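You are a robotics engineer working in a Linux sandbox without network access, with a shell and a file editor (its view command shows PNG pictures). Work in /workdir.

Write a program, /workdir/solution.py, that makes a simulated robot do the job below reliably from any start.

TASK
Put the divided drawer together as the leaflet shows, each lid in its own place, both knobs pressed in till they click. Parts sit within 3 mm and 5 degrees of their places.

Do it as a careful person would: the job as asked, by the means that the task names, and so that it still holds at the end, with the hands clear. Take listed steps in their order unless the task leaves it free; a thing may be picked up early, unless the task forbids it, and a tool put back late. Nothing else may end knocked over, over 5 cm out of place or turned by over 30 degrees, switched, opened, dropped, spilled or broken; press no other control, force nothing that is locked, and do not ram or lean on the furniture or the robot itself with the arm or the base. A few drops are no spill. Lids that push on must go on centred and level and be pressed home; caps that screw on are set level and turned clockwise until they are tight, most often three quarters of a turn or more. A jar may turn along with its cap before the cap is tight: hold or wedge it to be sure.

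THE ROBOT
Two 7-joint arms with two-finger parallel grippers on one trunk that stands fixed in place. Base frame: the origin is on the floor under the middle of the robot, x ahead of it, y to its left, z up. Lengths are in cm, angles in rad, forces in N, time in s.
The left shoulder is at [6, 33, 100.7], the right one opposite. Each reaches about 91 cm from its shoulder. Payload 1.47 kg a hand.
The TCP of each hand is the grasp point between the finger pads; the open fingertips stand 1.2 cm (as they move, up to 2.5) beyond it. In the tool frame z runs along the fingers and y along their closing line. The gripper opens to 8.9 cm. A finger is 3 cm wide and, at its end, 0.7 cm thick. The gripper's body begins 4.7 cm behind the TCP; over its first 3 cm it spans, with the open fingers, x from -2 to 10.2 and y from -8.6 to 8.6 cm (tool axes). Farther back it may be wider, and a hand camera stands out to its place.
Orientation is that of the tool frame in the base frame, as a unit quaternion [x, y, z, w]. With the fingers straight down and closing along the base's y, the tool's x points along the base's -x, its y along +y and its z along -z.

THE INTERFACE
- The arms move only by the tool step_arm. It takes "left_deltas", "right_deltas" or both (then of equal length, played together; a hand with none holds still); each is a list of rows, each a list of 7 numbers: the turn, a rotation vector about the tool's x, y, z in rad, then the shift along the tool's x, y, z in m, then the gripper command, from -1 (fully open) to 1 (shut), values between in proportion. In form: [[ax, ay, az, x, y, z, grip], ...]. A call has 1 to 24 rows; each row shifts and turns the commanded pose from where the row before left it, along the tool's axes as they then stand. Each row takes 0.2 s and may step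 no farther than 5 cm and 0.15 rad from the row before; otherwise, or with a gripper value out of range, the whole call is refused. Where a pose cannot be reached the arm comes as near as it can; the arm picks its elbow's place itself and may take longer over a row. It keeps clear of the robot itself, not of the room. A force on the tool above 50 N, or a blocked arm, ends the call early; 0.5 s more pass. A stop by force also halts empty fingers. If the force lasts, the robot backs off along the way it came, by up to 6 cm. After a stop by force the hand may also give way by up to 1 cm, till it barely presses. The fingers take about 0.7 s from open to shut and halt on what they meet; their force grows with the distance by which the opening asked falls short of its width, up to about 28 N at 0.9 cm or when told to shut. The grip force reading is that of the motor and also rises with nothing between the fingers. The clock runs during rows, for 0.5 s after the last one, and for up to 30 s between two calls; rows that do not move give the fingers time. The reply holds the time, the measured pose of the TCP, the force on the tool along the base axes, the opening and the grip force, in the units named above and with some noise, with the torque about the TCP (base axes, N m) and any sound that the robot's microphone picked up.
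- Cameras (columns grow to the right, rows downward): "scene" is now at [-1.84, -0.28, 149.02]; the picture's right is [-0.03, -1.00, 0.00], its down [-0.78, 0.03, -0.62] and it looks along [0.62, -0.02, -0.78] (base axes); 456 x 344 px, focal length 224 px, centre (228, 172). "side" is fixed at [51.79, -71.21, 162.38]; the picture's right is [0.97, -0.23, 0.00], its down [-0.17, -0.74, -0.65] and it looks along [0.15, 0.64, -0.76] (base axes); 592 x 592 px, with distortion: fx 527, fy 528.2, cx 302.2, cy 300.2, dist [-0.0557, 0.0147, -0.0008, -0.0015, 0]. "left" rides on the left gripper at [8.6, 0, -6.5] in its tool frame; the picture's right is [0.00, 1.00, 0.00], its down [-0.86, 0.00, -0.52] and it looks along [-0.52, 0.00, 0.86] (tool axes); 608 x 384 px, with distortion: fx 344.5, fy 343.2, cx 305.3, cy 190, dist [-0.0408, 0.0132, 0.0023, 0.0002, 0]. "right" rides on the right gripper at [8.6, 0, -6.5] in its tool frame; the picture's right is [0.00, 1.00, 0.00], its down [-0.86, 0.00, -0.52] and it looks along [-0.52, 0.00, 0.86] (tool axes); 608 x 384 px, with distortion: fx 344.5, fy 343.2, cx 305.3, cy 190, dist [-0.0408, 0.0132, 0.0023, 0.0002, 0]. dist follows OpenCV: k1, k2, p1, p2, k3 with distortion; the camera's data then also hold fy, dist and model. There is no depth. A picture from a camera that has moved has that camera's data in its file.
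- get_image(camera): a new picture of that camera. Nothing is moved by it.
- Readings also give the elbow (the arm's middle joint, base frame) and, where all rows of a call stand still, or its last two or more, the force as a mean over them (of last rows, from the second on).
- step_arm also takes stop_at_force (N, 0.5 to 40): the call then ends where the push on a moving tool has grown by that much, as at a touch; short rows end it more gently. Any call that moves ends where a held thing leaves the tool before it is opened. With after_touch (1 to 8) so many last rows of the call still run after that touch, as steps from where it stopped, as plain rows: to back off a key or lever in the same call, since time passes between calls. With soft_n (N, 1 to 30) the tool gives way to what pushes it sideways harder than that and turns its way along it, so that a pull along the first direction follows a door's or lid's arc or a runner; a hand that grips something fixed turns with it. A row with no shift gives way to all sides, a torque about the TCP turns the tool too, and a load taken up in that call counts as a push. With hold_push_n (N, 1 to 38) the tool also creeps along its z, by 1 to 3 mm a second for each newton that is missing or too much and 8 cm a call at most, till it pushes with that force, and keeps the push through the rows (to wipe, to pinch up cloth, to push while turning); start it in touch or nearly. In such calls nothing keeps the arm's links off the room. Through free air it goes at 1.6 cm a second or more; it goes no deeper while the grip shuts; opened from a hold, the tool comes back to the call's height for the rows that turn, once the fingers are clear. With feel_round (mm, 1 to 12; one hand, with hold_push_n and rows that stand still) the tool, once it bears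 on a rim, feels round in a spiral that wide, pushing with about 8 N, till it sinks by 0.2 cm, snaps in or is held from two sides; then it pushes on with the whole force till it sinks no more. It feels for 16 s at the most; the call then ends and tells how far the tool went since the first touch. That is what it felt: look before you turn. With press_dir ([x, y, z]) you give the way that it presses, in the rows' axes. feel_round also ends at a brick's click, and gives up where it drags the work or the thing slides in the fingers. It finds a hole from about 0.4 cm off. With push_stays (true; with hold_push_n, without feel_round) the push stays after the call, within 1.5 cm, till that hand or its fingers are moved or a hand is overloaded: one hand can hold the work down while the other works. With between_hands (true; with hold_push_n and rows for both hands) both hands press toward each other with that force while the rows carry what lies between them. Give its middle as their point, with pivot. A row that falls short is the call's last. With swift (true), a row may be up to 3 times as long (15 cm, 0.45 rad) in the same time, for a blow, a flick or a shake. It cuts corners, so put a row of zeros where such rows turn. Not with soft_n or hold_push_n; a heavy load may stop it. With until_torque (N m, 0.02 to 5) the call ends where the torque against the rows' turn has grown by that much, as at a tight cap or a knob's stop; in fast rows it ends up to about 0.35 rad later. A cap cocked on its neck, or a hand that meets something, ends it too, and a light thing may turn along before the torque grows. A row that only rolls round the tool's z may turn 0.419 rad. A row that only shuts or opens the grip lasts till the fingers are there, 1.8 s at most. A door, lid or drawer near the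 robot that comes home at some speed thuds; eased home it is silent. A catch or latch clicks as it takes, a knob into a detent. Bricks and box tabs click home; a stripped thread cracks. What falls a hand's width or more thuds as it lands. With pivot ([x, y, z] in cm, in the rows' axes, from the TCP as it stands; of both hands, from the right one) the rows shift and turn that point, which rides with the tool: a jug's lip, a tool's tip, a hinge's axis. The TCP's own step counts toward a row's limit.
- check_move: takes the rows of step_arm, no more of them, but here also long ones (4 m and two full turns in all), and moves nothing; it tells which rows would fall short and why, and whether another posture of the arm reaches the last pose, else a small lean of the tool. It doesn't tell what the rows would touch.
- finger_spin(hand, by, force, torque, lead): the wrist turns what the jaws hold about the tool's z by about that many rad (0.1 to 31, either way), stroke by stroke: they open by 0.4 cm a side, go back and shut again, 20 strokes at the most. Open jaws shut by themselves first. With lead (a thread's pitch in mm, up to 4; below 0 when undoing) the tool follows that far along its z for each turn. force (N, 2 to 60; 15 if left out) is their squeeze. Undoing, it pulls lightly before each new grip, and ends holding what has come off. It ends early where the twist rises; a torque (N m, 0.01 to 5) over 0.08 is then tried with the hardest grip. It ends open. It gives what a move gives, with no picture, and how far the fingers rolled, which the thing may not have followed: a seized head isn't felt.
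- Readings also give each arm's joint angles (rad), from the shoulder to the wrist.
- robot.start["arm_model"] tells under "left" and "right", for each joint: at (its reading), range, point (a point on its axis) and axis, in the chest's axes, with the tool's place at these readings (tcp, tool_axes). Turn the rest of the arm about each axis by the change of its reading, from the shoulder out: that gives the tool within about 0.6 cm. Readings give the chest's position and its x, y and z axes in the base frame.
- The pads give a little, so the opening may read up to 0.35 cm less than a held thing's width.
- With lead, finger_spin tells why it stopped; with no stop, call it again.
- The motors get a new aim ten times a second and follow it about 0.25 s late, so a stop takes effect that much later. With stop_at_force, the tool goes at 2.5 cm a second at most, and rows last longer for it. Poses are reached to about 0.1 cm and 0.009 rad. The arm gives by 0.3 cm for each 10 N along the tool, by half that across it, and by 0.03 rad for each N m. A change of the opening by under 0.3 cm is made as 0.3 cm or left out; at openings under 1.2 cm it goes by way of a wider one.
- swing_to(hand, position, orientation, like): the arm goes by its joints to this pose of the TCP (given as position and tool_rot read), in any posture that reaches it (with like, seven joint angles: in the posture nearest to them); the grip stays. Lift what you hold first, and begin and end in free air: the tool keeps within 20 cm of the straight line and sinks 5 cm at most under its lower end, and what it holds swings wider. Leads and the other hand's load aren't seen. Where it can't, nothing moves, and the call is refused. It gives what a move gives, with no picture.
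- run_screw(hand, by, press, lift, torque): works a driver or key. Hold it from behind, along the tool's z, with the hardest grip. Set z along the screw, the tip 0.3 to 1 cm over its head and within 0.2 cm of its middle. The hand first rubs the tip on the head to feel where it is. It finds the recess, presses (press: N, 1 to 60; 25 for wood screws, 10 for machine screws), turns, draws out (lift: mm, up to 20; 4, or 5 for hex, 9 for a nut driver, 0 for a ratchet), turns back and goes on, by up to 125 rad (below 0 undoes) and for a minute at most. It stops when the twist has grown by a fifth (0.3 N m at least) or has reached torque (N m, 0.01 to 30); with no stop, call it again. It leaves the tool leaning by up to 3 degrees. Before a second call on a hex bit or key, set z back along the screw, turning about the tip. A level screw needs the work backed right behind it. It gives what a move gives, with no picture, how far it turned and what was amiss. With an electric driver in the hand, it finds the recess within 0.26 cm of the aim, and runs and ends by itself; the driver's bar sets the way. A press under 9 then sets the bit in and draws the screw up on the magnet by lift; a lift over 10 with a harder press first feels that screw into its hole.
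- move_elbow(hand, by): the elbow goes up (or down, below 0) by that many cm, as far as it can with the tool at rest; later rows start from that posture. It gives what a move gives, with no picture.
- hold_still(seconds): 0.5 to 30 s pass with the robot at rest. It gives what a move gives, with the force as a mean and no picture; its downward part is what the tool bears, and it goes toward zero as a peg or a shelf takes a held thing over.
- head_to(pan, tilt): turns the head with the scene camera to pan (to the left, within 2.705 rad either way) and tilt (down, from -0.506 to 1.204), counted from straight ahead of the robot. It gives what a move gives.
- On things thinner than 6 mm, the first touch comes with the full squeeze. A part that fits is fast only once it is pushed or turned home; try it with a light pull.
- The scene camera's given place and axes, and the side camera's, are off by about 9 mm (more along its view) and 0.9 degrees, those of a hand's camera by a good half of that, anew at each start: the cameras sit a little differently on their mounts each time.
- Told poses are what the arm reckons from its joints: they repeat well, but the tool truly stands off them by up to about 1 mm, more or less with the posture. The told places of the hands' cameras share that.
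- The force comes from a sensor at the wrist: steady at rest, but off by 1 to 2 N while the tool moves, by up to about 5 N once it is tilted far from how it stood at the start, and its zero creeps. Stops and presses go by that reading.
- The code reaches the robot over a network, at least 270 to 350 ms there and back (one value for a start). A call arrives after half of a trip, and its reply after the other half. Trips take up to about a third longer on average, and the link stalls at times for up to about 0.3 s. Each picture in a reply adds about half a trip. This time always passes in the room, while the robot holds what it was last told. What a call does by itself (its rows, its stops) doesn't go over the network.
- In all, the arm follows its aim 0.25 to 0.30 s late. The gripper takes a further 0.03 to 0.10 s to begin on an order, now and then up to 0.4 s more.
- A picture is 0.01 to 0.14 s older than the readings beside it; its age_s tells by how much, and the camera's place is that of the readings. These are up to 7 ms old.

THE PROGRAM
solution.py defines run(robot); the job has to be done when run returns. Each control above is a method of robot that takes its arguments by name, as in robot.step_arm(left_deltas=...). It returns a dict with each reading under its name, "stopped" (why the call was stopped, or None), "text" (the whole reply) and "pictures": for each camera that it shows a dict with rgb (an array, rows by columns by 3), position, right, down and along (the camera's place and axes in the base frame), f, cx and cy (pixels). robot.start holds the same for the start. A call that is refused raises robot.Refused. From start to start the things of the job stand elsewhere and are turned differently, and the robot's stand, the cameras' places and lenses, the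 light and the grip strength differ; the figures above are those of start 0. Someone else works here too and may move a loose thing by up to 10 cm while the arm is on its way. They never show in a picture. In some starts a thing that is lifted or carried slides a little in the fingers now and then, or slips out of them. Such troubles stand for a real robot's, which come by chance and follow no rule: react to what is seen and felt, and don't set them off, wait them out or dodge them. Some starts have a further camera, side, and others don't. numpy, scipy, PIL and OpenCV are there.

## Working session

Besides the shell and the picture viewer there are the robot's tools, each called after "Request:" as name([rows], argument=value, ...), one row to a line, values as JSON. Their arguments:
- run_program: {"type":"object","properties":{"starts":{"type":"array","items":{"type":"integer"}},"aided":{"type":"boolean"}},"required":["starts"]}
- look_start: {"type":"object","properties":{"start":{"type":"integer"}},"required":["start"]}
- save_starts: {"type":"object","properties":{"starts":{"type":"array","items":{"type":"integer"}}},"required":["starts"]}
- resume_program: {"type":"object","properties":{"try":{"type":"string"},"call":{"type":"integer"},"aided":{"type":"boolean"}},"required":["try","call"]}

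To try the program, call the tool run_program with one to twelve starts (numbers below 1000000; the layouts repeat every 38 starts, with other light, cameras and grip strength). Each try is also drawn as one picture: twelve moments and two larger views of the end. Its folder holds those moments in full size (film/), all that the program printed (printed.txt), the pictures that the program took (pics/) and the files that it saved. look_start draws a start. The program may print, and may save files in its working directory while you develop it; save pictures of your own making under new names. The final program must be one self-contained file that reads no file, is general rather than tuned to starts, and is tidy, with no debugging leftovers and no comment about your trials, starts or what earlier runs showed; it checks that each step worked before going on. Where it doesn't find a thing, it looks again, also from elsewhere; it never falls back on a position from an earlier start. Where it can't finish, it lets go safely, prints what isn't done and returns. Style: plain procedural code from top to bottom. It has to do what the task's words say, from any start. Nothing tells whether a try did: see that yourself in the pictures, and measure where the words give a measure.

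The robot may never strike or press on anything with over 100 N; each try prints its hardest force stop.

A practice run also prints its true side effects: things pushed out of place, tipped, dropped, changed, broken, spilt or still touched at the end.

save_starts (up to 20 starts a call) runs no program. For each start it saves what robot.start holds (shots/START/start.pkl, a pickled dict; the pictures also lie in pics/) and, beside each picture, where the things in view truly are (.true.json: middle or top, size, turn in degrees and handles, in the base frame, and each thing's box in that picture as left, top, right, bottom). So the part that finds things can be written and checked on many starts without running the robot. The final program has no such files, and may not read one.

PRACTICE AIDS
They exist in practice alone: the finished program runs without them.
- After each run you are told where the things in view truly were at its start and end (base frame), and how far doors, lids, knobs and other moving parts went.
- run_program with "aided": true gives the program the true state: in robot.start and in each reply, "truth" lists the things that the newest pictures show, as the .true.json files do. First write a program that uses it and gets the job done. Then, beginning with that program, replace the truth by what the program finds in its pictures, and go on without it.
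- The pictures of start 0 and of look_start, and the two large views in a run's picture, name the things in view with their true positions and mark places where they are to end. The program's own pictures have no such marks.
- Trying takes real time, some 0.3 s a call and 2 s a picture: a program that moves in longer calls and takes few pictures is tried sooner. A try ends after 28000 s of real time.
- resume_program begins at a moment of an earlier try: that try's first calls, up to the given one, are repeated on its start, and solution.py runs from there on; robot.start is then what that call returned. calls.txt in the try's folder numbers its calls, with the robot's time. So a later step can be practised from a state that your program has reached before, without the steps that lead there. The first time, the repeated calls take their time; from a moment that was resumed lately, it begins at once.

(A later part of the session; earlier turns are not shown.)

```bash
cd /workdir; cat src/65_recovery.py
```

```text
# ---------------------------------------------------------------- finding what has fallen
# A fallen part may lie any way on anything. A guess at how it lies is a row of six numbers:
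# x, y, the height of its lowest corner over the table, and its yaw, pitch and roll.

DIRECTIONS = 12


def fresh_edges(view, known):
    """For each direction, a sharp and a blunt map of the edges that no known thing accounts for."""
    (gx, gy), covered = view["slopes"], covered_mask(view, [job.things["leaflet"]]) > 0
    pixels, normals = (np.vstack(part) for part in zip(*[edge_points(view, thing, known)[1:] for thing in known]))
    columns, rows = np.round(pixels).astype(int).T
    sharp, blunt = [], []
    for angle in np.arange(DIRECTIONS) * np.pi / DIRECTIONS:
        c, s = np.cos(angle), np.sin(angle)
        across, lengthwise = np.linalg.norm(gx * c + gy * s, axis=2), np.linalg.norm(gx * s - gy * c, axis=2)
        crest = across >= cv2.dilate(across, stroke_kernel(c, s, 1))
        old = np.zeros_like(across)
        old[rows, columns] = np.abs(normals @ [c, s]) > 0.9
        edges = np.clip((across - 2 * lengthwise) / (4 * view["noise"]) - 0.3, 0, 1) * crest
        edges = cv2.dilate(edges * (1 - 0.75 * cv2.dilate(old, np.ones((5, 5)))), stroke_kernel(c, s, 1))
        edges = cv2.filter2D(edges, -1, stroke_kernel(-s, c, 4) / stroke_kernel(-s, c, 4).sum())
        for maps, reach in ((sharp, 2), (blunt, 9)):
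            spread = [cv2.dilate(edges, stroke_kernel(c, s, k)) * (1 - k / (reach + 1)) for k in range(reach)]
            maps.append(np.pad(np.where(covered, 0.25, np.max(spread, 0))[3:-3, 3:-3], 3, constant_values=0.25))
    return np.array(sharp), np.array(blunt)


def stroke_kernel(dx, dy, reach):
    kernel = np.zeros((2 * reach + 1, 2 * reach + 1), np.uint8)
    for k in np.arange(-reach, reach + 0.1, 0.5):
        kernel[reach + round(k * dy), reach + round(k * dx)] = 1
    return kernel


def guessed_poses(guesses, half):
    axes = Rotation.from_euler("ZYX", guesses[:, 3:], degrees=True).as_matrix()
    return axes, np.c_[guesses[:, :2], TABLE + np.abs(guesses[:, 2]) + np.abs(axes[:, 2]) @ half]


def outline_scores(views, maps, half, axes, middles):
    """How well the edges of a block with these half sizes lie on the maps' edges, at each of many poses."""
    if len(axes) > 2000:
        return np.concatenate([outline_scores(views, maps, half, axes[k:k + 2000], middles[k:k + 2000])
                               for k in range(0, len(axes), 2000)])
    kinds = [(axis, np.insert(signs, axis, 0)) for axis in np.flatnonzero(half > 1)
             for signs in itertools.product((-1, 1), repeat=2)]
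    signs = np.array([sign for _, sign in kinds])
    points = np.array([(sign + np.outer(np.linspace(-0.85, 0.85, 6), np.eye(3)[axis])) * half for axis, sign in kinds])
    weights, total, count = np.array([half[axis] ** 0.3 for axis, _ in kinds]), 0, 0
    for view, edges in zip(views, maps):
        back = inverse(camera_of(view))
        turned, centres = back[:3, :3] @ axes, apply(back, middles)
        pixels = project(view, points.reshape(-1, 3) @ turned.transpose(0, 2, 1) + centres[:, None])
        pixels = pixels.reshape(-1, *points.shape[:2], 2)
        along = pixels[:, :, -1] - pixels[:, :, 0]
        direction = np.round(np.arctan2(along[..., 0], -along[..., 1]) * DIRECTIONS / np.pi).astype(int) % DIRECTIONS
        pixels = np.clip(pixels + 0.5, 0, np.array(edges.shape[:0:-1]) - 1).astype(int)
        eyes = -(centres[:, None] @ turned)
        seen = (eyes * signs > half * np.abs(signs)).any(2) * weights
        total += (edges[direction[..., None], pixels[..., 1], pixels[..., 0]].mean(2) * seen).sum(1)
        count += seen.sum(1)
    return total / count


def likely_poses(views, sharp, blunt, half, last, radius):
    """Poses of a block that fell near the pose `last`, found by improving many random guesses."""
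    random = np.random.default_rng(int(job.reading["time_s"]))

    def scores(guesses, maps):
        return outline_scores(views, maps, half, *guessed_poses(guesses, half))

    count, spin = 100000, 4 * radius if half[0] > 2 * half[1] else 90
    guesses = random.normal([*last[:2, 3], 0, heading(last), 0, 0], [radius, radius, 3.5, spin, 12, 0], (count, 6))
    guesses[:, 5] = random.uniform(-90, 90, count)
    on_table, flat = random.random((2, count)) < 0.4
    guesses[on_table, 2] = guesses[flat, 4] = 0
    guesses[flat, 5] = 90 * (random.random(flat.sum()) < 0.7)
    best = scores(guesses, blunt)
    for keep, rounds, maps, pace in ((4000, 12, blunt, 1.0), (800, 40, blunt, 0.6), (150, 120, sharp, 0.3)):
        guesses = guesses[np.argsort(-best)[:keep]]
        best = scores(guesses, maps)
        for _ in range(rounds):
            jumps = pace * random.standard_t(3, guesses.shape) * [3, 0.6, 1, 2, 5, 14]
            jumps *= random.random(guesses.shape) < 0.4
            yaws = np.radians(guesses[:, 3:4])
            jumps[:, :2] = jumps[:, :2] * np.cos(yaws) + jumps[:, 1::-1] * [-1, 1] * np.sin(yaws)
            new = scores(guesses + jumps, maps)
            guesses, best = guesses + jumps * (new > best)[:, None], np.maximum(new, best)
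    found = []
    for k in np.argsort(-best):
        T = pose(*[part[0] for part in guessed_poses(guesses[k:k + 1], half)])
        if len(found) < 6 and all(distance(T, other) > 0.7 for other in found):
            found.append(T)
    return found


def find_peg(views, sharp, known, last):
    """The clearest small round thing near the point `last`, away from the known ones: how clear it is, and where."""
    spots, clear = np.vstack([around(last, 12, TABLE + z, 0.15) for z in np.arange(2.4, 11, 0.25)]), 0
    for other in itertools.filterfalse(is_board, known):
        spots = spots[np.hypot(*(spots - apply(place(other), bounds_of(other["model"])[0])).T[:2]) > 2.2]
    angles = np.arange(2 * DIRECTIONS) * np.pi / DIRECTIONS
    for view, edges in zip(views, sharp):
        radius = PEG / 2 * view["focal"][0] / np.linalg.norm(camera_of(view)[:3, 3] - last)
        rim = np.round(radius * np.c_[np.sin(angles), np.cos(angles)]).astype(int)
        rings = np.mean([np.abs(np.roll(edges[k % DIRECTIONS], at, (0, 1))) ** 0.5 for k, at in enumerate(rim)], 0)
        clear += sample(rings ** 2 * (1 - covered_mask(view, [job.things["leaflet"]])), pixels_of(view, spots))
    return clear.max() / len(views), spots[np.argmax(clear)]


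def poses_under(views, peg, half):
    """Poses of a lid's plate under this peg. Known edges count too, since a lid tends to line up with the dividers."""
    random, count = np.random.default_rng(int(job.reading["time_s"])), 60000
    angles = np.c_[random.uniform(-45, 45, count), random.normal(0, 18, (count, 2))]
    axes = Rotation.from_euler("ZYX", angles, degrees=True).as_matrix()
    middles = peg + random.normal(0, [0.15, 0.15, 0.3], (count, 3)) - 1.25 * axes[:, :, 2]
    maps = [fresh_edges(view, [job.things["leaflet"]])[0] for view in views]
    return [pose(axes[k], middles[k]) for k in np.argsort(-outline_scores(views, maps, half, axes, middles))[:4]]


def fit_block(views, thing, block, known):
    """Fits the thing in each of the ways that it could fill the block, and returns the best of these copies."""
    middle, ahead, copies = bounds_of(thing["model"])[0], place(thing)[:3, 0], []
    model = thing["model"] if is_board(thing) else job.models["underside"]
    for flip in (np.eye(4), turn(x=180), turn(y=180), turn(z=180)):
        copy = body(thing["name"], model, block @ flip @ shift(*-middle))
        if copy["T"][:3, 0] @ ahead > 0 and (copy["T"][2, 2] > -0.6 or not is_board(thing)):
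            fit(views, [copy], [copy] + known, [(copy, [0.3, 0.3, 0.3, 3, 1.5, 1.5])], (5, 3, 2))
            copies.append(copy)
    return max(copies, key=lambda copy: copy["seen"] * (copy["support"] - 0.4), default=None)


def spot_fallen(views, thing, radius):
    """A copy of the thing as it lies in the views, or None. It tells by its fresh edges, or a lid by its peg."""
    (middle, half), last = bounds_of(thing["model"]), place(thing)
    known = [other for other in others(thing) if not other.get("missing") and not chain(other)[1]]
    sharp, blunt = zip(*[fresh_edges(view, known) for view in views])
    straight_down = [level(last, TABLE + z) @ shift(*middle) for z in (0, RACK_FLOOR, FLOOR)]
    blocks = likely_poses(views, sharp, blunt, half, last, radius) + straight_down + [last @ shift(*middle)]
    clear, peg = (0, np.zeros(3)) if is_board(thing) else find_peg(views, sharp, known, last[:3, 3])
    note("  peg", clear, peg)
    found = []
    for block in blocks + (poses_under(views, peg, half) if clear > 0.2 else []):
        copy = fit_block(views, thing, block, known)
        if copy is None or apply(copy["T"], thing["model"]["corners"])[:, 2].min() < TABLE - 0.4:
            continue
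        score = outline_scores(views, sharp, half, copy["T"][None, :3, :3], apply(copy["T"], [middle]))[0]
        score += clear * (np.linalg.norm((apply(inverse(copy["T"]), peg) - [0, 0, 2]) * [2, 2, 1]) < 1)
        note("  fallen?", score, copy["support"], copy["seen"], gap(copy["model"], copy["T"], known), tw(copy["T"]))
        if score > 0.42 and copy["support"] > 0.55 and gap(copy["model"], copy["T"], known) > -0.65:
            found.append((score + copy["support"], copy))
    return max(found, key=lambda entry: entry[0])[1] if found else None


def spot_knob(views, knob, radius):
    """A copy of the knob as it lies on its side in the views, level or tipped onto its collar, or None."""
    halves = [np.c_[KNOB_PROFILE * [1, side], np.full(len(KNOB_PROFILE), 1.2)] for side in (1, -1)]
    outline = np.vstack([halves[0][::-1], halves[1]])
    runs = np.diff(outline, axis=0)
    outline = (np.vstack([outline[:-1] + share * runs for share in (0.25, 0.75)]),
               np.tile(runs / np.linalg.norm(runs, axis=1, keepdims=True), (2, 1)), [[0, 0, 1.2], [1.4, 0, 1.0]])
    spots, rest, copies = around(place(knob)[:3, 3], 3 * radius, TABLE, 0.2), others(knob), []
    for view in views:
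        for _, T in search(view, [outline], spots, np.arange(0, 360, 12), rest, 3, 1.0):
            for lie in (shift(z=KNOB / 2), shift(z=1.35) @ turn(y=16)):
                copy = body(knob["name"], knob["model"], T @ lie)
                fit(views, [copy], [copy] + rest, [(copy, [0.3, 0.3, 0.03, 0.01, 2, 10])], (5, 3, 2))
                note("  knob?", _, copy["support"], copy["seen"], tw(copy["T"]))
                copies += [copy] * bool(copy["support"] > 0.5 and copy["seen"] > 30)
    return max(copies, key=lambda copy: copy["support"], default=None)


def find_fallen(thing, radius):
    """Looks for a part round the place where it was last known to be. Tells whether it was found."""
    last = place(thing)
    centre = last[:3, 3] * [1, 1, 0] + [0, 0, TABLE + 2]
    hand = nearer_hand(centre)
    views = [view for yaw, lean in ((0, 12), (70, -18), (-70, -18))
             for view in look_at(hand, centre, 28 + 2 * radius, bearing(hand, centre) / 2 + yaw, lean)]
    is_knob = "knob" in thing["name"]
    copy = views and (spot_knob if is_knob else spot_fallen)(views, thing, radius)
    if not copy:
        return False
    note("FOUND", thing["name"], tw(copy["T"]), "from", tw(last))
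    T = copy["T"]
    if not thing["parent"] or distance(T, last) > 0.6 or angle_between(T, last) > 4:
        may_lean = is_knob or is_board(thing) and gap(thing["model"], T, others(thing)) < 0.4
        standing = [level(T, z) for z in (TABLE, TABLE + RACK_FLOOR)
                    if -0.25 < T[2, 3] - z < 0.4 and angle_between(T, level(T, z)) < (2.5 if may_lean else 12)]
        thing["T"], thing["parent"] = (standing + [T])[0], None
        thing["fallen"], thing["astray"] = not (standing or is_knob), False
        thing.pop("rest", None)
    return True


# ---------------------------------------------------------------- taking up what has fallen

def grip_places(thing, step):
    """How far from its middle a board may be gripped, without turning in the fingers by its weight."""
    half = bounds_of(thing["model"])[1]
    most = min(half[0] - 1.3, 290 / np.prod(half))
    return np.linspace(-most, most, 2 * int(most / step) + 1)


def edge_grasps():
    """Ways to grip a lid by two edges; those that let the hand turn it nearest to upright cost least."""
    return [(6 + max(0, abs(tilt) - (110 if tilt > 0 else 80)) / 6 - depth,
             pinch(2 * LID_HALF, [0, 0, (LID_PLUG + LID_TOP) / 2], yaw, tilt) @ shift(z=depth))
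            for yaw in range(0, 360, 90) for tilt in range(-170, 171, 10) if abs(tilt) > 65 for depth in (0.8, 0, -0.8)]


def rescue_grasps(hand, thing):
    """Ways to grip a fallen thing. A board may also be taken by its top and its foot, best where hand_over likes it."""
    if not is_board(thing):
        return grasps_of(thing) + edge_grasps()
    (middle, half), face, grasps = bounds_of(thing["model"]), np.sign(place(thing)[2, 1]), []
    lying, handy = shift(*middle) @ turn(x=-90 * (face or 1)), -3.2 * face * np.sign(SHOULDERS[hand][1])
    for along, yaw, tilt in itertools.product(grip_places(thing, 1.4), (0, 180), (0, 8, 15, 30, -8, -15, -30)):
        corner = 1.55 * np.sin(np.radians(abs(tilt)))
        for depth in (3.0, 1.6):
            tips = middle + [along, 0, half[2] - depth]
            grasps.append((abs(tilt) / 8 + abs(along) / 4 + 3 - depth, pinch(2 * half[1], tips, yaw, tilt)))
        for depth in (2 * half[1] + 0.7, 2 * half[1] - 0.15, min(1.4 * half[1], 0.8)):
            tips = [along, 0, half[1] - depth + corner]
            cost = 4 + abs(tilt) / 8 + abs(along - handy) / 4 + 1.5 / depth
            grasps.append((cost, lying @ pinch(2 * half[2], tips, yaw, tilt)))
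    return grasps


def plan_rescue(thing, T):
    """The easiest (hand, grasp) to take the thing at the pose T, or None. Some chance keeps tries from repeating."""
    options, random = [], np.random.default_rng(int(job.reading["time_s"]))
    for hand in free_hands():
        for cost, grasp in rescue_grasps(hand, thing):
            target = T @ grasp
            slant = np.degrees(np.arccos(np.clip(-target[2, 2], -1, 1)))
            spare = slant < 55 and min(reach_left(hand, shift(z=z) @ target) for z in (0, 4))
            if spare > 0:
                cost += max(0, 2 - spare) + (slant / 20) ** 2 + abs(roll(hand, target)) / 120 + 0.7 * random.random()
                options.append((cost, hand, grasp))
    for _, hand, grasp in sorted(options, key=lambda option: option[0])[:400]:
        width = width_of(thing, grasp)
        if room(T @ grasp, width + 1.6, [thing]) > 0.1 and room(T @ grasp, width, [thing]) > 0.08:
            return hand, grasp
    return None


def contacts_on(thing, outward):
    """Where the shut fingers meet a thing from one side, as (cost, tool pose in the thing's frame)."""
    here, (middle, half), contacts = place(thing), bounds_of(thing["model"]), []
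    centre = apply(here, middle) + outward * min(half / (np.abs(outward @ here[:3, :3]) + 1e-3))
    aside = [side * size * axis for size, axis in zip((0.6 * half[0], 0.65), here[:3, :2].T)
             if abs(axis @ outward) < 0.5 and abs(axis[2]) < 0.5 for side in (1, -1)]
    for offset, yaw, tilt in itertools.product([np.zeros(3)] + aside, range(-90, 91, 30), (0, 15, 30)):
        T = pinch(0, centre + offset + [0, 0, 0.025 * tilt], yaw, tilt)
        while gap(gripper_at(0), T, [thing]) < 0:
            T = shift(*(0.2 * outward)) @ T
        contacts.append((tilt / 8 + abs(yaw) / 90 + 2.5 * offset.any(), inverse(here) @ T))
    return contacts


def plan_draw_out(thing):
    """A push from behind, or else a drag by its top, that brings a thing to where it can be gripped.

    A board that does not lie flat goes most surely along its length. What was tried in vain comes last.
    If no stroke is sure to help, any will do that the thing can begin to follow.
    """
    here, model, rest, tried = place(thing), thing["model"], others(thing), thing.setdefault("tried", [])
    propped = is_board(thing) and np.abs(here[2, :3]).max() < 0.99
    margin = min(0, gap(model, here, rest)) - 0.2
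    nearest, options = min(here[0, 3] - 0.5, job.things["holder"]["T"][0, 3] + 1), []
    for yaw, pushed in itertools.product(range(0, 360, 90), (True, False)):
        way = apply(turn(z=heading(here) + yaw), [1, 0, 0])
        contacts = contacts_on(thing, -way if pushed else np.array([0, 0, 1.0]))
        cost = 0.5 * way[0] + 3 * (not pushed) + 8 * (propped and yaw % 180 > 0)
        cost += sum(25 if distance(T, here) < 1.5 else 4 for was_pushed, old_way, T in tried
                    if was_pushed == pushed and old_way @ way > 0.7)
        options += [(cost + length, length, way, pushed, contacts, True) for length in (3, 5, 7, 9, 11)]
        options.append((cost + 40 + 3 * way[0], 2.5, way, pushed, contacts, False))
    for _, length, way, pushed, contacts, sure in sorted(options, key=lambda option: option[0]):
        poses = [here] + line(here, shift(*(length * way)) @ here, 1.0)
        if poses[-1][0, 3] > nearest and all(gap(model, T, rest) > margin for T in (poses if sure else poses[:2])):
            poses = [shift(*(-0.7 * way)) @ here] * pushed + poses
            plan = plan_stroke(thing, poses, contacts, 0.1, 0, 100)
            if plan and (not sure or plan_rescue(thing, poses[-1])):
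                tried.append((pushed, way, here))
                return shove if pushed else drag, (*plan, poses)
    raise Setback(f"the {thing['name']} lies where it cannot be gripped")


def draw_out(thing):
    thing["missing"] = True
    stroke, (hand, contact, poses) = plan_draw_out(thing)
    note("DRAW OUT", thing["name"], stroke.__name__, hand, (poses[-1] - poses[0])[:3, 3], tw(poses[0] @ contact))
    set_opening(hand, 0)
    stroke(hand, contact, poses)
    set_opening(hand, OPEN)
    thing["T"] = poses[-1]


def plan_hand_over(giver, taker):
    """The pose at which both hands can hold the board, slanted between them, and the taker's grasp."""
    thing, side = held_by(giver), np.sign(SHOULDERS[giver][1])
    hold, (middle, half) = inverse(thing["T"]), bounds_of(thing["model"])
    ahead, giving = 90 + 90 * side * np.sign(hold[1, 2]), [body("gripper", gripper_at(opening(giver) + 1), hold)]
    meetings = [shift(job.things["holder"]["T"][0, 3] + x, -side * y, TABLE + 21) @ turn(z=side * yaw)
                @ turn(x=side * 45) @ turn(z=ahead) for x in (4, 0, -4) for y in (0, 8, 16) for yaw in (45, 30, 15)]
    options = []
    for along, yaw in itertools.product(grip_places(thing, 0.9), (0, 180)):
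        grasp = pinch(2 * half[1], middle + [along, 0, half[2] - 2.5], yaw)
        cost = abs(along) + 30 * max(0, 1.2 - gap(gripper_at(2 * half[1] + 2), grasp, giving))
        for meeting in meetings:
            T = meeting @ shift(*(-middle - [(hold[0, 3] + grasp[0, 3]) / 2, 0, 0]))
            spare = min(reach_left(giver, T @ hold), reach_left(taker, T @ grasp))
            options.append((cost + 2 * max(0, 6 - spare), T, grasp))
    return min(options, key=lambda option: option[0])[1:]


def hand_over(giver):
    """Passes a board that is held by its edges to the other hand, which takes it by its faces. Returns that hand."""
    thing, taker = held_by(giver), HANDS[giver == "left"]
    (meeting, grasp), hold = plan_hand_over(giver, taker), inverse(thing["T"])
    note("HAND OVER", giver, tw(meeting), tw(hold), tw(grasp), reach_left(giver, meeting @ hold), reach_left(taker, meeting @ grasp))
    travel(giver, meeting @ hold)
    job.busy, views = None, [look(giver)]
    travel(taker, place(thing) @ grasp @ shift(z=-7))
    before = place(thing)  #dev
    refine(views + [look(taker)], [thing], [(thing, [0.4, 0.4, 0.05, 0.5, 0.3, 3])], (12, 8, 5, 3, 2))
    note("  seen", tw(inverse(before) @ place(thing)), thing["support"])
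    grip(taker, thing, grasp)
    withdraw(giver)
    park(giver)
    return taker


def tipped_spots(hand):
    """Poses in which a lid that is held by its edges stands on the lower one, leaning so as to fall onto its plug."""
    lid = held_by(hand)
    grasp = inverse(lid["T"])
    down = grasp[:3, 2] * [1, 1, 0] / np.linalg.norm(grasp[:2, 2])
    edge = shift(*(LID_HALF * down))
    for lean, (spot, *_) in itertools.product((52, 62, 72, 105), free_spots(lid)):
        tipped = edge @ turn(*(lean * np.cross([0, 0, 1], down))) @ inverse(edge) @ shift(z=-LID_PLUG)
        if (tipped @ grasp)[2, 2] < -0.48:
            poses = [spot @ turn(z=yaw) @ tipped for yaw in range(0, 360, 30)]
            yield from sorted(poses, key=lambda T: abs(roll(hand, T @ grasp)))[:5]


def put_down(hand, must=True):
    """Stands the held part on a free spot, from where it can be taken anew."""
    thing = held_by(hand)
    if is_board(thing) and abs(thing["T"][1, 2]) > 0.5:
        hand = hand_over(hand)
    grasp = inverse(thing["T"])
    tipped = "lid" in thing["name"] and width_of(thing, grasp) > PEG
    for goals in [()] if tipped else [thing.get("goals"), ()]:
        for spot in tipped_spots(hand) if tipped else itertools.chain.from_iterable(free_spots(thing)):
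            if (min(reach_left(hand, shift(z=z) @ spot @ grasp) for z in (0, 4)) > 0.5
                    and room(spot @ grasp, opening(hand) + 1.0) > 0.05 and can_go_on(thing, spot, goals)):
                note("PUT DOWN", thing["name"], hand, tw(spot))
                set_down(hand, spot)
                thing["missing"] = True
                return
    if must:
        raise Setback(f"there is no spot to set the {thing['name']} down")


def clear_hands(wanted=()):
    """Puts down what the hands hold, unless it is wanted and still sits in the fingers as it was taken."""
    for hand in HANDS:
        thing = held_by(hand)
        if thing and not (thing["name"] in wanted and thing["ready"]):
            put_down(hand, thing["name"] not in wanted or "home" not in thing)


def find_lid(lid, everywhere):
    """One picture shows where a lid lies; it takes several to tell which way up."""
    spotted = find_again(lid, "lid", everywhere)
    return find_fallen(lid, 2 if spotted else 8 if everywhere else 4) or spotted


def search_for(thing):
    if thing["parent"] is job.things["holder"]:
        find_again(thing["parent"], "holder")
    if "lid" in thing["name"]:
        return find_lid(thing, False) or find_lid(thing, True)
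    return find_fallen(thing, 4) or find_fallen(thing, 8)


def can_wait(thing):
    """Whether it is a lid that has fallen among a rack's boards, so that it comes free as they are taken."""
    racked = [board for hand in HANDS for board in riders(job.things[hand + " rack"])]
    return ("lid" in thing["name"] and gap(thing["model"], place(thing), racked) < 1
            and gap(thing["model"], place(thing), [work_area()]) > 0.3)


def find_part(thing):
    """Looks for a part that is not where it was thought to be, and stands it on the table if it has fallen."""
    for _ in range(6):
        if thing.get("missing"):
            if not search_for(thing) and thing["parent"] is None:
                raise Setback(f"the {thing['name']} was not found")
            thing["missing"], thing["searched"] = False, True
        if not thing.get("fallen"):
            return
        plan = plan_rescue(thing, place(thing))
        if plan:
            note("STAND UP", thing["name"], plan[0], width_of(thing, plan[1]), tw(plan[1]))
            take(plan[0], thing, plan[1])
            put_down(plan[0])
        elif can_wait(thing):
            return
        else:
            draw_out(thing)
    raise Setback(f"the {thing['name']} could not be stood up")
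```

```bash
cd /workdir; cat src/60_handling.py; cat src/90_run.py; sed -n 224,262p runs/049_start481/log.txt | cut -c1-200; ls runs/049_start481 | head -20; ls runs/049_start481/pics | tail -50; cat dev/t25.py
```

```text
# ---------------------------------------------------------------- taking and carrying

def nudge(hand, *offsets, pace=0.15, rest=2, **options):
    """Shifts the tool by each of the offsets (base axes) from where it is, whatever it bears on."""
    return move(hand, *[shift(*offset) @ tool(hand) for offset in offsets], pace=pace, rest=rest, **options)


def touch(hand, offset, push=3.0, pace=0.15):
    """Moves by the offset until something pushes back. Tells whether it did."""
    stopped = nudge(hand, offset, pace=pace, rest=0, stop_at_force=push)
    if stopped and "left the tool" in stopped:
        raise Setback("the part left the fingers")
    return bool(stopped)


def pinch(width, tips, yaw=0.0, tilt=0.0):
    """The tool's pose with the middle of its fingertips at `tips`."""
    return shift(*tips) @ pointing(yaw, tilt) @ shift(z=-fingertip(width))


def width_of(thing, grasp):
    """How wide the thing is between the fingers."""
    if is_board(thing):
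        return 2 * bounds_of(thing["model"])[1] @ np.abs(grasp[:3, 1])
    if "lid" in thing["name"]:
        return PEG if grasp[2, 2] < -0.6 else 2 * LID_HALF
    return KNOB


def grasps_of(thing):
    """Ways to grip a thing, as (cost, tool pose in the thing's frame)."""
    model = thing["model"]
    if "lid" in thing["name"]:
        return [(tilt / 6 + 0.3 * (yaw % 90 > 0), turn(z=yaw) @ pinch(
            PEG, [0.025 * tilt, 0, LID_TOP + 0.25 + 1.55 * np.sin(np.radians(tilt))], 0, tilt))
            for yaw in range(0, 360, 15) for tilt in (0, 10, 18, 26, 34, 42)]
    if "knob" in thing["name"]:
        return [(tilt / 6 + abs(lean) / 20 + yaw / 30 + 6 * (1.1 - depth),
                 turn(x=lean) @ turn(y=-tilt) @ pinch(KNOB, [-0.1, 0, 0], yaw) @ shift(z=depth))
                for tilt in (6, 12, 20, 28) for lean in (0, 15, 30, -15)
                for yaw in (0, 180) for depth in (1.1, 0.7, 0.4)]
    middle, half = bounds_of(model)
    return [(abs(tilt) / 8 + abs(along) / 2 + 3.3 - depth,
             pinch(2 * half[1], middle + [along, 0, half[2] - depth / 2], yaw, tilt) @ shift(z=depth / 2))
            for yaw in (0, 180) for tilt in (0, 8, 15, 22, 30, -8, -15, -22, -30)
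            for along in (0, -2.5, 2.5) for depth in (3.3, 2.5, 1.8)]


def plan_grasp(thing, goals, rise, margin=0.0):
    """The easiest (cost, hand, grasp, goal) that can take the thing, raise it and set it at one of the goals.

    If the gripper is to keep a wider "berth" at this thing and no grasp does, the roomiest one is taken.
    """
    here, options, tight = place(thing), [], []
    for hand, (cost, grasp), goal in itertools.product(HANDS, grasps_of(thing), goals):
        spare = min(reach_left(hand, T @ grasp) for T in (here, shift(z=3) @ here, goal, shift(z=rise) @ goal))
        if spare > margin:
            cost += max(0, 2 - spare) + max(abs(roll(hand, T @ grasp)) for T in (here, goal)) / 120
            options.append((cost, hand, grasp, goal))
    for option in sorted(options, key=lambda option: option[0])[:150]:
        cost, _, grasp, goal = option
        width = width_of(thing, grasp)
        berth = room(here @ grasp, width + 1.6, [thing])
        if berth > 0.1 + margin / 2 * is_board(thing) and room(goal @ grasp, width + 0.8, [thing]) > 0.08:
            if berth > thing.get("berth", 0):
                return option
            tight.append((berth - 0.02 * cost, option))
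    return max(tight, key=lambda entry: entry[0])[1] if tight else None


def play_of(thing):
    """How far a thing may be off along and about its own axes, where it rests or is held."""
    held = thing["parent"] in HANDS
    if thing.get("fallen"):
        return [0.2, 0.2, 0.2, 1, 1, 1]
    if "knob" in thing["name"]:
        resting = [0.03, 0.03, 0.01, 0.01, 0.2, 0.3] if thing["parent"] else [0.3, 0.3, 0.03, 0.01, 1, 5]
        return [0.08, 0.04, 0.02, 0.01, 1.5, 0.5] if held else resting
    if "lid" in thing["name"]:
        return [0.2, 0.2, 0.15, 0.8, 0.8, 5] if held else ON_TABLE
    if held:
        return [0.1, 0.04, 0.01, 0.03, 0.03, 0.03]
    return [0.4, 0.2, 0.05, 0.4, 0.1, 0.5] if thing["parent"] else [0.5, 0.5, 0.02, 0.1, 0.05, 2]


def is_board(thing):
    return "lid" not in thing["name"] and "knob" not in thing["name"]


def level(T, z):
    return shift(T[0, 3], T[1, 3], z) @ turn(z=heading(T))


def centred(T, thing):
    """A pose in the tool's frame, as the flat pads square it up."""
    middle, axes = bounds_of(thing["model"])[0], T[:3, :3]
    if is_board(thing):
        across = axes[:, np.argmax(np.abs(axes[1]))]
        axes = rotation(np.cross(across * np.sign(across[1]), [0, 1, 0])) @ axes
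    elif "knob" in thing["name"]:
        axes = rotation(np.cross(axes[:, 0], axes[:, 0] * [1, 0, 1])) @ axes
    return pose(axes, apply(T, middle) * [1, 0, 1] - axes @ middle)


def fit_in_hand(view, thing, T, reaches=(3, 2)):
    """Fits a held thing near a pose in the tool's frame: how well it then agrees with the picture, and its pose."""
    copy = body(thing["name"], thing["model"], T, thing["parent"])
    spread = [0.03, 0.03, 0.06, 0.03, 0.15, 0.1] if is_board(thing) else play_of(thing)
    fit([view], [copy], [copy], [(copy, spread)], reaches)
    return copy["detail"], copy["T"]


def follow_slide(view, thing):
    """Tells whether a held thing has sunk in the fingers since it was last seen, and if so notes by how much.

    A board that is held off its middle turns as it sinks, and has to be taken anew.
    """
    last, down = thing["seen in hand"], -view["hands"][thing["parent"]][2, :3]
    drops = np.arange(0, max(1.3, slack(thing["parent"], tool(thing["parent"]))), 0.12)
    tries = [fit_in_hand(view, thing, shift(*(drop * down)) @ last) for drop in drops]
    quality, T = max(tries, key=lambda entry: entry[0] - 0.05 * distance(entry[1], last))
    sunk = (T - last)[:3, 3] @ down
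    note("  in hand", round(tries[0][0], 2), round(quality, 2), sunk)
    if quality < tries[0][0] + 0.12 or sunk < 0.22:
        return False
    note("SLID", thing["name"], tw(inverse(last) @ T))
    thing["T"], thing["seen in hand"] = shift(*(sunk * down)) @ thing["T"], T
    if is_board(thing) and abs(inverse(T)[0, 3] - bounds_of(thing["model"])[0][0]) > 1.5:
        thing["ready"] = False
        raise Setback(f"the {thing['name']} has turned in the fingers")
    return True


def way_out(thing):
    """The shifts that free a thing from what holds it."""
    T = place(thing)
    if "knob" in thing["name"] and T[2, 3] > TABLE + 2:
        return [apply(turn(y=-3, z=heading(T)), [-2, 0, 0])]
    if "side" in thing["name"] and thing.get("astray") and not thing.get("fallen"):
        outward = 1.2 * np.sign(thing["home"][1, 3]) * T[:3, 1]
        return [outward, outward + [0, 0, 2.4]]
    return [[0, 0, 6.4 if thing.get("astray") else 2.4]]


def grip(hand, thing, grasp):
    """Brings the open fingers over the thing and closes them on it."""
    width, target = width_of(thing, grasp), place(thing) @ grasp
    set_opening(hand, width + 1.6)
    go(hand, target @ shift(z=-3.5), rest=1)
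    if move(hand, target, pace=0.5, stop_at_force=6):
        move(hand, target @ shift(z=-4), pace=1)
        thing["berth"] = room(target, width + 1.6, [thing]) + 0.3
        raise Setback(f"the fingers met something at the {thing['name']}")
    set_opening(hand, 0)
    play(hand, [], rest=2)
    note("gripped", opening(hand), job.reading[hand + "_grasp_force"], force(hand))
    if abs(opening(hand) - width) > 0.35:
        set_opening(hand, width + 1.6)
        move(hand, target @ shift(z=-4), pace=1)
        raise Setback(f"the fingers did not close on the {thing['name']}")
    thing["T"], thing["parent"] = centred(inverse(tool(hand)) @ place(thing), thing), hand


def take(hand, thing, grasp):
    """Grips the thing, after a last look at it from just above, and lifts it."""
    stand = thing["parent"]
    set_opening(hand, OPEN)
    travel(hand, lifted(hand, shift(z=5) @ place(thing) @ grasp, 0))
    before = place(thing)  #dev
    free = [(thing, play_of(thing))]
    if stand is job.things["holder"]:
        stand["rest"] = level(stand["T"], TABLE)
        free.append((stand, [1, 1, 0.01, 0.02, 0.02, 2]))
    elif stand is job.things["bottom"]:
        free += [entry for entry in drawer_play() if entry[0] is not thing]
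    refine([look(hand)], [mover for mover, _ in free], free, (8, 5, 3, 2))
    note("take", thing["name"], hand, tw(inverse(before) @ place(thing)), thing["support"], thing["detail"], thing["seen"])
    thing["missing"] = True
    doubtful = thing["support"] < 0.5 or is_board(thing) and thing["detail"] < 0.6
    if doubtful and not (thing.pop("searched", False) and (thing["support"] > 0.3 or thing["seen"] < 15)):
        raise Setback(f"the {thing['name']} is not where it was")
    grip(hand, thing, grasp)
    _, thing["seen in hand"] = fit_in_hand(look(hand), thing, thing["T"], (7, 4, 3, 2))
    note("  first", _, tw(inverse(thing["T"]) @ thing["seen in hand"]))
    way = way_out(thing)
    thing["missing"] = thing["astray"] = thing["fallen"] = thing["ready"] = False
    thing.pop("rest", None)
    if nudge(hand, *way, pace=0.4, rest=0, stop_at_force=15):
        raise Setback(f"the {thing['name']} does not come free")


def withdraw(hand):
    """Opens the fingers a little and draws them back, clear of what they held."""
    set_opening(hand, opening(hand) + 1.0)
    back = tool(hand) @ shift(z=-5)
    if move(hand, back, pace=0.8):
        move(hand, back, pace=0.8)
    set_opening(hand, OPEN)


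def let_go(hand, parent=None):
    thing = held_by(hand)
    thing["T"], thing["parent"] = (inverse(place(parent)) if parent else np.eye(4)) @ place(thing), parent
    withdraw(hand)


def is_same(found, thing):
    """Whether a lid that was spotted may have the wood of this one."""
    if "lid" not in thing["name"]:
        return True
    unlike = {lid["name"]: np.linalg.norm(lid["colour"] - found["colour"]) for lid in lids()}
    return unlike[thing["name"]] < min(unlike.values()) + 0.25


def find_again(thing, kind, everywhere=True):
    """Looks for a thing on the mat where it last lay, and then all over the table. Tells whether it was found."""
    last = place(thing)[:3, 3] * [1, 1, 0] + [0, 0, TABLE]
    at_hand = job.busy in free_hands() and np.linalg.norm(last - SHOULDERS[job.busy]) < 75
    hand = job.busy if at_hand else nearer_hand(last)
    nearby = ((view, last) for yaw in (0, 45) for view in look_at(hand, last, 36, bearing(hand, last) / 2 + yaw))
    for view, target in itertools.chain(nearby, table_views() if everywhere else []):
        found = [other for other in spot_things(view, kind, target, 18, thing) if is_same(other, thing)]
        if found:
            thing["T"], thing["parent"] = min(found, key=lambda other: distance(other["T"], place(thing)))["T"], None
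            thing["astray"] = thing["fallen"] = False
            return True
    return False


# ---------------------------------------------------------------- step 1: the bottom

def drawer_site():
    """Where the drawer is built: between the knobs' holder and the left rack, with its front to the robot."""
    holder, rack = job.things["holder"], job.things["left rack"]
    left, right = rack["T"][1, 3] + rack["model"]["low"][1], holder["T"][1, 3] + holder["model"]["high"][1]
    return shift(holder["T"][0, 3] + 4.5, (left + right) / 2 + 0.3, TABLE)


def work_area():
    return body("work area", solid([box((-13, 20), (-15.3, 15.3), (0, 7))], spacing=1.0), drawer_site())


def free_spots(thing):
    """Poses on the table, outside the work area, where the thing could be set down.

    Those near the drawer come first, those near the table's edge last.
    """
    site, holder, model = drawer_site()[:3, 3], job.things["holder"]["T"][0, 3], thing["model"]
    left, right = (job.things[hand + " rack"]["T"][1, 3] for hand in HANDS)
    spots = grid((holder - 6, holder + 18), (right - 21, left + 17.5), TABLE - model["low"][2], 1.5)
    obstacles = others(thing) + [work_area()]
    for spot in sorted(spots, key=lambda spot: np.linalg.norm((spot - site) * [2, 1, 0]) + 50 * (spot[0] < holder - 2)):
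        for yaw in (0, 90) if is_board(thing) else (0,):
            T = shift(*spot) @ turn(z=yaw)
            xs, ys, _ = apply(T, model["corners"]).T
            if (xs.min() > holder - 7 and right - 24 < ys.min() and ys.max() < left + 20.5
                    and gap(model, T, obstacles) > (1.4 if is_board(thing) else 2.0)):
                yield [T @ turn(z=angle) for angle in range(0, 360, 180 if is_board(thing) else 90)]


def can_go_on(thing, spot, goals):
    """Whether a hand could take the thing from the spot to one of the goals."""
    return not goals or plan_grasp(dict(thing, T=spot, parent=None), goals, 7, 0.7)


def set_down(hand, spot):
    """Lowers the held part till the table bears it, however it has slid in the fingers, and lets it go."""
    thing = held_by(hand)
    travel(hand, shift(z=4) @ spot @ inverse(thing["T"]))
    touch(hand, [0, 0, -4.8], 6, pace=0.22)
    note("  down", thing["name"], tw(inverse(spot) @ place(thing)), load(hand))
    thing["T"], thing["berth"] = inverse(tool(hand)) @ level(place(thing), spot[2, 3]), 0.55 * is_board(thing)
    let_go(hand)


def set_aside(thing, goals=()):
    """Moves a part to a free spot: out of the way, or to where the other hand can take it on to the goals.

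    If it cannot be gripped in the usual way, it is dealt with as if it had fallen.
    """
    for spots in free_spots(thing) if plan_grasp(thing, [place(thing)], 3) else []:
        plan = plan_grasp(thing, spots, 3)
        if plan and can_go_on(thing, plan[3], goals):
            _, hand, grasp, spot = plan
            note("aside", thing["name"], hand, tw(spot), plan[0])
            take(hand, thing, grasp)
            set_down(hand, spot)
            return
    thing["fallen"] = True
    raise Setback(f"the {thing['name']} cannot be set aside")


def bottom_fits(poses, margin=0.5):
    """Whether the bottom, led through the poses, stays on the table and clear of everything else."""
    bottom = job.things["bottom"]
    edge, rest = drawer_site()[0, 3] - 15, others(bottom)
    margin = min(margin, gap(bottom["model"], bottom["T"], rest) - 0.1)
    edge = min(edge, apply(bottom["T"], bottom["model"]["corners"])[:, 0].min() - 0.1)
    return all(apply(T, bottom["model"]["corners"])[:, 0].min() > edge and gap(bottom["model"], T, rest) > margin
               for T in reversed(poses))


def plan_stroke(thing, poses, contacts, margin, width=OPEN, most=12):
    """The easiest (hand, tool pose in the thing's frame) among the contacts that can go through the poses."""
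    options = []
    for hand, (cost, contact) in itertools.product(free_hands(), contacts):
        spare = min(reach_left(hand, T @ contact) for T in (poses[0], poses[-1], shift(z=3) @ poses[0]))
        if spare > 0:
            options.append((cost + max(0, 3 - spare) + 0.5 * (hand != job.busy), hand, contact))
    for _, hand, contact in sorted(options, key=lambda option: option[0])[:most]:
        if all(gap(gripper_at(width), T @ contact, others(thing)) > margin for T in poses[::2] + poses[-1:]):
            return hand, contact
    return None


def plan_drag(goal):
    """A drag of the bottom in a straight line, with the open fingers pressed on its top."""
    start = job.things["bottom"]["T"]
    poses = [start] + line(start, pose(start[:3, :3], goal), 2.0)
    contacts = [(tilt / 8 + np.hypot(x, y) / 4 + abs(wrap(yaw)) / 90, shift(x, y) @ turn(z=yaw - heading(start)) @
                 pinch(OPEN, [0, 0, FLOOR + 1.55 * np.sin(np.radians(tilt))], 0, tilt))
                for x, y in ((0, 0), (0, 6), (0, -6)) for yaw in range(-90, 91, 30) for tilt in (0, 12, 24, 36)]
    stroke = bottom_fits(poses, 0.2) and plan_stroke(job.things["bottom"], poses, contacts, 0.5)
    return stroke and (*stroke, poses)


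def plan_turn(start, angle):
    """A turn of the bottom, with the open fingers pushing near one end of a long edge."""
    for side in (1, -1):
        pivot = shift(y=-21 * side * np.sign(angle))
        poses = [start @ pivot @ turn(z=a) @ inverse(pivot) for a in np.linspace(0, angle, int(abs(angle) / 2.5) + 2)]
        tips = [side * (BOTTOM_HALF[0] + 1.5), 7 * side * np.sign(angle), 0.35]
        contacts = [(0, pinch(OPEN, tips, yaw)) for yaw in (0, 180)]
        stroke = plan_stroke(job.things["bottom"], [start @ shift(x=0.7 * side)] + poses, contacts, 0.4)
        if stroke and bottom_fits(poses[::2] + poses[-1:]):
            yield (*stroke, [start @ shift(x=0.7 * side)] + poses)


def drag(hand, contact, poses):
    """Presses the fingertips on a thing and leads it from the first pose to the last."""
    travel(hand, shift(z=2.2) @ poses[0] @ contact, rest=0)
    if not touch(hand, [0, 0, -2.8], 4, pace=0.25):
        raise Setback("the fingers found nothing to drag")
    play(hand, [], rest=3, hold_push_n=22)
    way = (poses[-1] - poses[0])[:3, 3]
    nudge(hand, way * (1 + 0.4 / np.linalg.norm(way)), pace=0.6, rest=1, hold_push_n=22)
    nudge(hand, [0, 0, 2], pace=0.7, rest=0)


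def shove(hand, contact, poses):
    """Lowers the fingers behind a thing, at the first pose, and pushes it from the second pose to the last."""
    travel(hand, shift(z=1.5) @ poses[0] @ contact, rest=0)
    if move(hand, poses[0] @ contact, pace=0.3, stop_at_force=4):
        raise Setback("the fingers came down on what they were to push")
    move(hand, *[T @ contact for T in poses[1:]], pace=0.6, rest=1, stop_at_force=12)
    move(hand, poses[-1] @ inverse(poses[1]) @ poses[0] @ contact, shift(z=2) @ tool(hand), pace=0.7)


def next_stroke(site):
    """The next push or drag that brings the bottom nearer to the site.

    It is turned the way that avoids its "barred" heading, at which the rack and the holder leave the least room.
    """
    bottom = job.things["bottom"]
    start, barred = bottom["T"], bottom.get("barred", -72)
    wanted = -((heading(start) - barred) % 180 + barred)
    if abs(wanted) > 2:
        middle = site[:3, 3] + [5, -1, 0]
        spots = sorted(around(middle, 6, TABLE, 2), key=lambda spot: np.linalg.norm(spot - start[:3, 3]))
        for most in (24, 16, 9, 5):
            angle = np.clip(wanted, -most, most)
            turns = list(plan_turn(start, angle)) or list(plan_turn(start, 0.65 * angle) if abs(angle) > 15 else [])
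            if turns:
                return shove, min(turns, key=lambda stroke: np.linalg.norm(stroke[2][-1][:3, 3] - middle))
            for spot in spots:
                there = pose(start[:3, :3], spot)
                if distance(there, start) > 1.5 and bottom_fits([there], 1.0) and any(plan_turn(there, angle)):
                    plan = plan_drag(spot)
                    if plan:
                        return drag, plan
        if abs(wanted) > 15:
            bottom["barred"] = (heading(start) + 3 * np.sign(wanted)) % 180 - 180
    else:
        for goal in (site[:3, 3], site[:3, 3] + [6, 0, 0], [start[0, 3], site[1, 3], TABLE]):
            plan = np.linalg.norm(goal - start[:3, 3]) > 0.3 and plan_drag(goal)
            if plan:
                return drag, plan
    raise Setback("the bottom is hemmed in")


def lay_bottom():
    """Brings the bottom to the site, square to the racks, since it is too wide to be lifted."""
    bottom, site = job.things["bottom"], drawer_site()
    clear_hands()
    for lid in lids():
        find_part(lid)
        if gap(lid["model"], lid["T"], [work_area()]) < 0.3:
            set_aside(lid)
    for _ in range(36):
        if not find_again(bottom, "bottom"):
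            raise Setback("the bottom was not found")
        bottom["T"] = level(bottom["T"], TABLE) @ turn(z=wrap(heading(bottom["T"]), 180) - heading(bottom["T"]))
        note("bottom at", tw(inverse(site) @ bottom["T"]), "cpu", time.process_time() - DEV["t0"])
        if abs(heading(bottom["T"])) < 2.5 and (np.abs(bottom["T"][:2, 3] - site[:2, 3]) < [0.8, 0.6]).all():
            bottom["home"] = np.eye(4)
            return
        stroke, plan = next_stroke(site)
        note("stroke", stroke.__name__, plan[0], tw(inverse(site) @ plan[2][-1]))
        stroke(*plan)
        bottom["T"] = plan[2][-1]
    raise Setback("the bottom could not be brought to its place")


# ---------------------------------------------------------------- the job

def begin(robot):
    job.__dict__.clear()
    job.robot, job.reading, job.busy = robot, robot.start, None
    job.grips = {hand: -1.0 for hand in HANDS}
    job.mounts = {hand: dict(body("mount", None, np.eye(4)), rest=np.eye(4)) for hand in HANDS}
    job.offsets = {hand: [] for hand in HANDS}
    job.models, job.grippers, job.things = make_models(), {}, {}


def back_off():
    """Lifts the hands slowly out of what they were doing, sees if they still hold their parts, and parks them."""
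    for hand in sorted(HANDS, key=lambda hand: hand != job.busy):
        if hand != job.busy and distance(tool(hand), parking(hand)) < 3:
            continue
        thing, start = held_by(hand), tool(hand)
        nudge(hand, [0, 0, max(0, TABLE + 12 - lowest(hand, start))], pace=0.5, rest=3, stop_at_force=20)
        if thing and opening(hand) < 0.3:
            thing["T"], thing["parent"], thing["missing"] = start @ thing["T"], None, True
        park(hand)
        if not held_by(hand):
            set_opening(hand, OPEN)


def recover():
    """Takes up what has fallen and finds the drawer anew. Its sides are checked too, until the back holds them."""
    back_off()
    for thing in job.things.values():
        if thing["parent"] is None:
            find_part(thing)
    if "home" not in job.things.get("bottom", {}):
        return
    if len(drawer_parts()) == 1:
        return lay_bottom()
    find_drawer()
    for name in SIDES:
        if is_placed(job.things[name]) and not is_placed(job.things["back"]):
            inspect(nearer_hand(place(job.things[name])[:3, 3]), job.things[name], ["bottom"])


def insist(step, *arguments):
    """Does a step; after a setback, backs off, finds the drawer anew and tries again."""
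    for attempt in range(8):
        try:
            if attempt:
                recover()
            return step(*arguments)
        except Setback as setback:
            note("SETBACK", setback)
            trouble = setback
    raise trouble


def give_up(trouble):
    """Tells what is not done, puts down what the hands hold and parks them."""
    names = [name for step in steps() for name in step[0]] + list(KNOBS)
    done = [name for name, part in job.things.items() if is_placed(part) and (name not in KNOBS or "clicked" in part)]
    print(f"Not finished: {trouble}. Not in place:", ", ".join(name for name in names if name not in done) or "nothing")
    try:
        back_off()
        clear_hands()
        back_off()
    except (Setback, job.robot.Refused) as setback:
        print(f"The hands could not be cleared: {setback}.")


def survey():
    """Finds the racks, the leaflet and the loose parts, and calibrates the hands' cameras."""
    for hand in HANDS:
        insist(unwind, hand)
    for hand in HANDS:
        insist(find_rack, hand)
    insist(find_leaflet)
    for hand in HANDS:
        insist(calibrate, hand)
    insist(measure_leaflet)
    insist(find_loose_parts)
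    checkpoint("survey")


def add_boards_and_lids():
    """Does the first open step till none is left; a side that is knocked off the bottom opens its step again."""
    checkpoint("bottom")
    for _ in range(20):
        if not open_steps():
            return
        insist(put_next)
        checkpoint(f"s{len(drawer_parts()) - 2}")
    raise Setback("the sides do not stay on the bottom")


def add_knobs():
    face = MIDDLE - INNER_DEPTH / 2 - FRONT_WALL
    homes = [shift(face - KNOB_COLLAR, y, HOLE_HEIGHT) for y in (PITCH, -PITCH)]
    insist(push_drawer_back, 6)
    for _ in KNOBS:
        knob = insist(put_in, KNOBS, homes, ["front"])
        insist(press_knob, knob)
        knob["clicked"] = True
        checkpoint(f"s{len(drawer_parts()) - 2}")


def run(robot):
    begin(robot)
    try:
        survey()
        insist(lay_bottom)
        add_boards_and_lids()
        add_knobs()
        insist(back_off)
        print("The drawer is put together.")
    except (Setback, robot.Refused) as trouble:
        give_up(trouble)
[413] gripped 0.59 25.1 [ 0.18  0.65 -0.58]
[414]   first 0.821 [-0.026  0.05   0.046 -0.     0.235 -0.071]
[416] DROPPED long divider 2 [ 54.074  22.316  84.781  -0.046  -0.15  -77.087]
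[417] SETBACK the left arm was stopped: the held thing left the tool
[428]   peg 0 [0. 0. 0.]
[428]   fallen? 0.879 0.885 763 -0.024 [  56.495   24.209   79.066 -107.291   29.984  -44.808]
[428]   fallen? 0.879 0.889 763 -0.034 [  56.496   24.206   79.058 -107.167   29.925  -44.802]
[428]   fallen? 0.879 0.889 763 -0.034 [  56.497   24.206   79.06  -107.183   29.939  -44.791]
[428]   fallen? 0.566 0.642 800 -0.033 [  60.126   20.788   80.553 -107.392   30.223  -44.503]
[428]   fallen? 0.877 0.89 764 -0.032 [  56.496   24.206   79.059 -107.129   29.898  -44.825]
[428]   fallen? 0.567 0.643 796 -0.036 [  60.127   20.789   80.555 -107.378   30.293  -44.423]
[428]   fallen? 0.023 0.102 529 -0.251 [ 54.488  22.335  74.398   2.724  -1.532 -75.263]
[428]   fallen? 0.023 0.104 576 -0.258 [ 54.471  22.326  74.428   2.39   -1.501 -75.169]
[428]   fallen? 0.05 0.097 1139 3.3 [ 54.499  22.236  84.815   6.756  -4.078 -77.588]
[428] FOUND long divider 2 [  56.496   24.206   79.058 -107.167   29.925  -44.802] from [ 54.088  22.321  84.781   0.078  -0.15  -77.659]
[428] STAND UP long divider 2 left 4.0 [  2.938  -1.389   2.    -90.     -0.     -0.   ]
[431] take long divider 2 left [-0.008  0.006 -0.021 -0.408  0.009  0.12 ] 0.93 0.767 271
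[436] gripped 3.99 25.9 [ 0.15  0.1  -0.71]
[437]   first 0.668 [0.01  0.017 0.049 0.002 0.207 0.033]
[438] HAND OVER left [  52.465    1.291   93.586  -15.539   57.991 -140.001] [  2.978  -1.342   2.    -90.      0.192  -0.192] [ -2.712  -0.      3.967   0.    180.      0.   ] 9.147 8.447
[443]   seen [ 0.298  0.399 -0.187  0.508 -0.449 -1.625] 0.182
[448] gripped 0.0 21.4 [ 5.52 -6.34  2.11]
[450] SETBACK the fingers did not close on the long divider 2
[458] find drawer 0.755 [ 0.053 -0.098  0.06  -0.016 -0.14  -0.645] 0.849
[458] HAND OVER left [  52.364    1.233   93.586  -15.539   57.991 -140.001] [  2.745  -1.644   2.18  -90.504  -0.733   1.438] [ -2.712  -0.      3.967   0.    180.      0.   ] 9.196 8.556
[465]   seen [ 0.435  0.229 -0.001  1.116  0.053 -0.677] 0.2
[468] STOP step_arm stopped in row 8 (right hand): the force on the tool changed by as much as was asked; the commanded pose now lies on the row's line, as far along as t
[469] SETBACK the fingers met something at the long divider 2
[477] find drawer 0.753 [-0.047  0.005  0.034 -0.067 -0.085  0.002] 0.857
[477] HAND OVER left [  51.793    0.903   93.586  -15.539   57.991 -140.001] [  2.33   -1.803   2.219 -91.618  -1.298   1.938] [ -3.615  -0.      3.967   0.    180.      0.   ] 9.518 8.326
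[484]   seen [-0.032  0.081 -0.008  1.738 -0.102  0.289] 0.195
[489] gripped 0.0 20.3 [ 4.98 -5.8   3.16]
[491] SETBACK the fingers did not close on the long divider 2
[499] find drawer 0.771 [-0.023  0.012 -0.035 -0.032  0.004 -0.019] 0.851
[499] HAND OVER left [  51.804    0.91    93.586  -15.539   57.991 -140.001] [  2.356  -1.828   2.279 -93.355  -0.962   1.822] [ -3.615  -0.      3.967   0.    180.      0.   ] 9.567 8.314
[506]   seen [ 0.061  0.039 -0.003  1.421 -0.047 -0.878] 0.168
[511] gripped 0.0 20.4 [ 4.95 -5.08  1.86]
[513] SETBACK the fingers did not close on the long divider 2
[521] find drawer 0.813 [ 0.072 -0.004  0.045 -0.038 -0.116  0.016] 0.861
calls.txt
ck_bottom.pkl
ck_s0.pkl
ck_s1.pkl
ck_s2.pkl
ck_s3.pkl
ck_s4.pkl
ck_survey.pkl
film
film.png
joints.txt
log.txt
pics
printed.txt
solution.py
view004.pkl
view008.pkl
view010.pkl
view016.pkl
view018.pkl
482_left.json
482_left.png
485_left.json
485_left.png
491_left.json
491_left.png
495_left.json
495_left.png
497_right.json
497_right.png
513_right.json
513_right.png
518_left.json
518_left.png
520_right.json
520_right.png
533_right.json
533_right.png
538_left.json
538_left.png
540_right.json
540_right.png
555_right.json
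555_right.png
561_left.json
561_left.png
563_right.json
563_right.png
578_right.json
578_right.png
583_left.json
583_left.png
586_right.json
586_right.png
598_right.json
598_right.png
603_left.json
603_left.png
605_right.json
605_right.png
621_right.json
621_right.png
626_left.json
626_left.png
628_right.json
628_right.png
645_left.json
645_left.png
647_right.json
647_right.png
exec(open('/workdir/dev/off.py').read())
ims=[]
for run,lo,hi in (('048_start494',992,997),('048_start524',77,82)):
    for n in [n for n in views_in(run) if lo<=n<=hi][-3:]:
        v=load_view(run,n); im=v['rgb']; im=(im if im.max()>2 else im*255).astype(np.uint8).copy(); cv2.putText(im,str(n),(4,16),0,.6,(255,255,0),2); ims.append(im)
save(ims,3,'/workdir/v/a.png')
```

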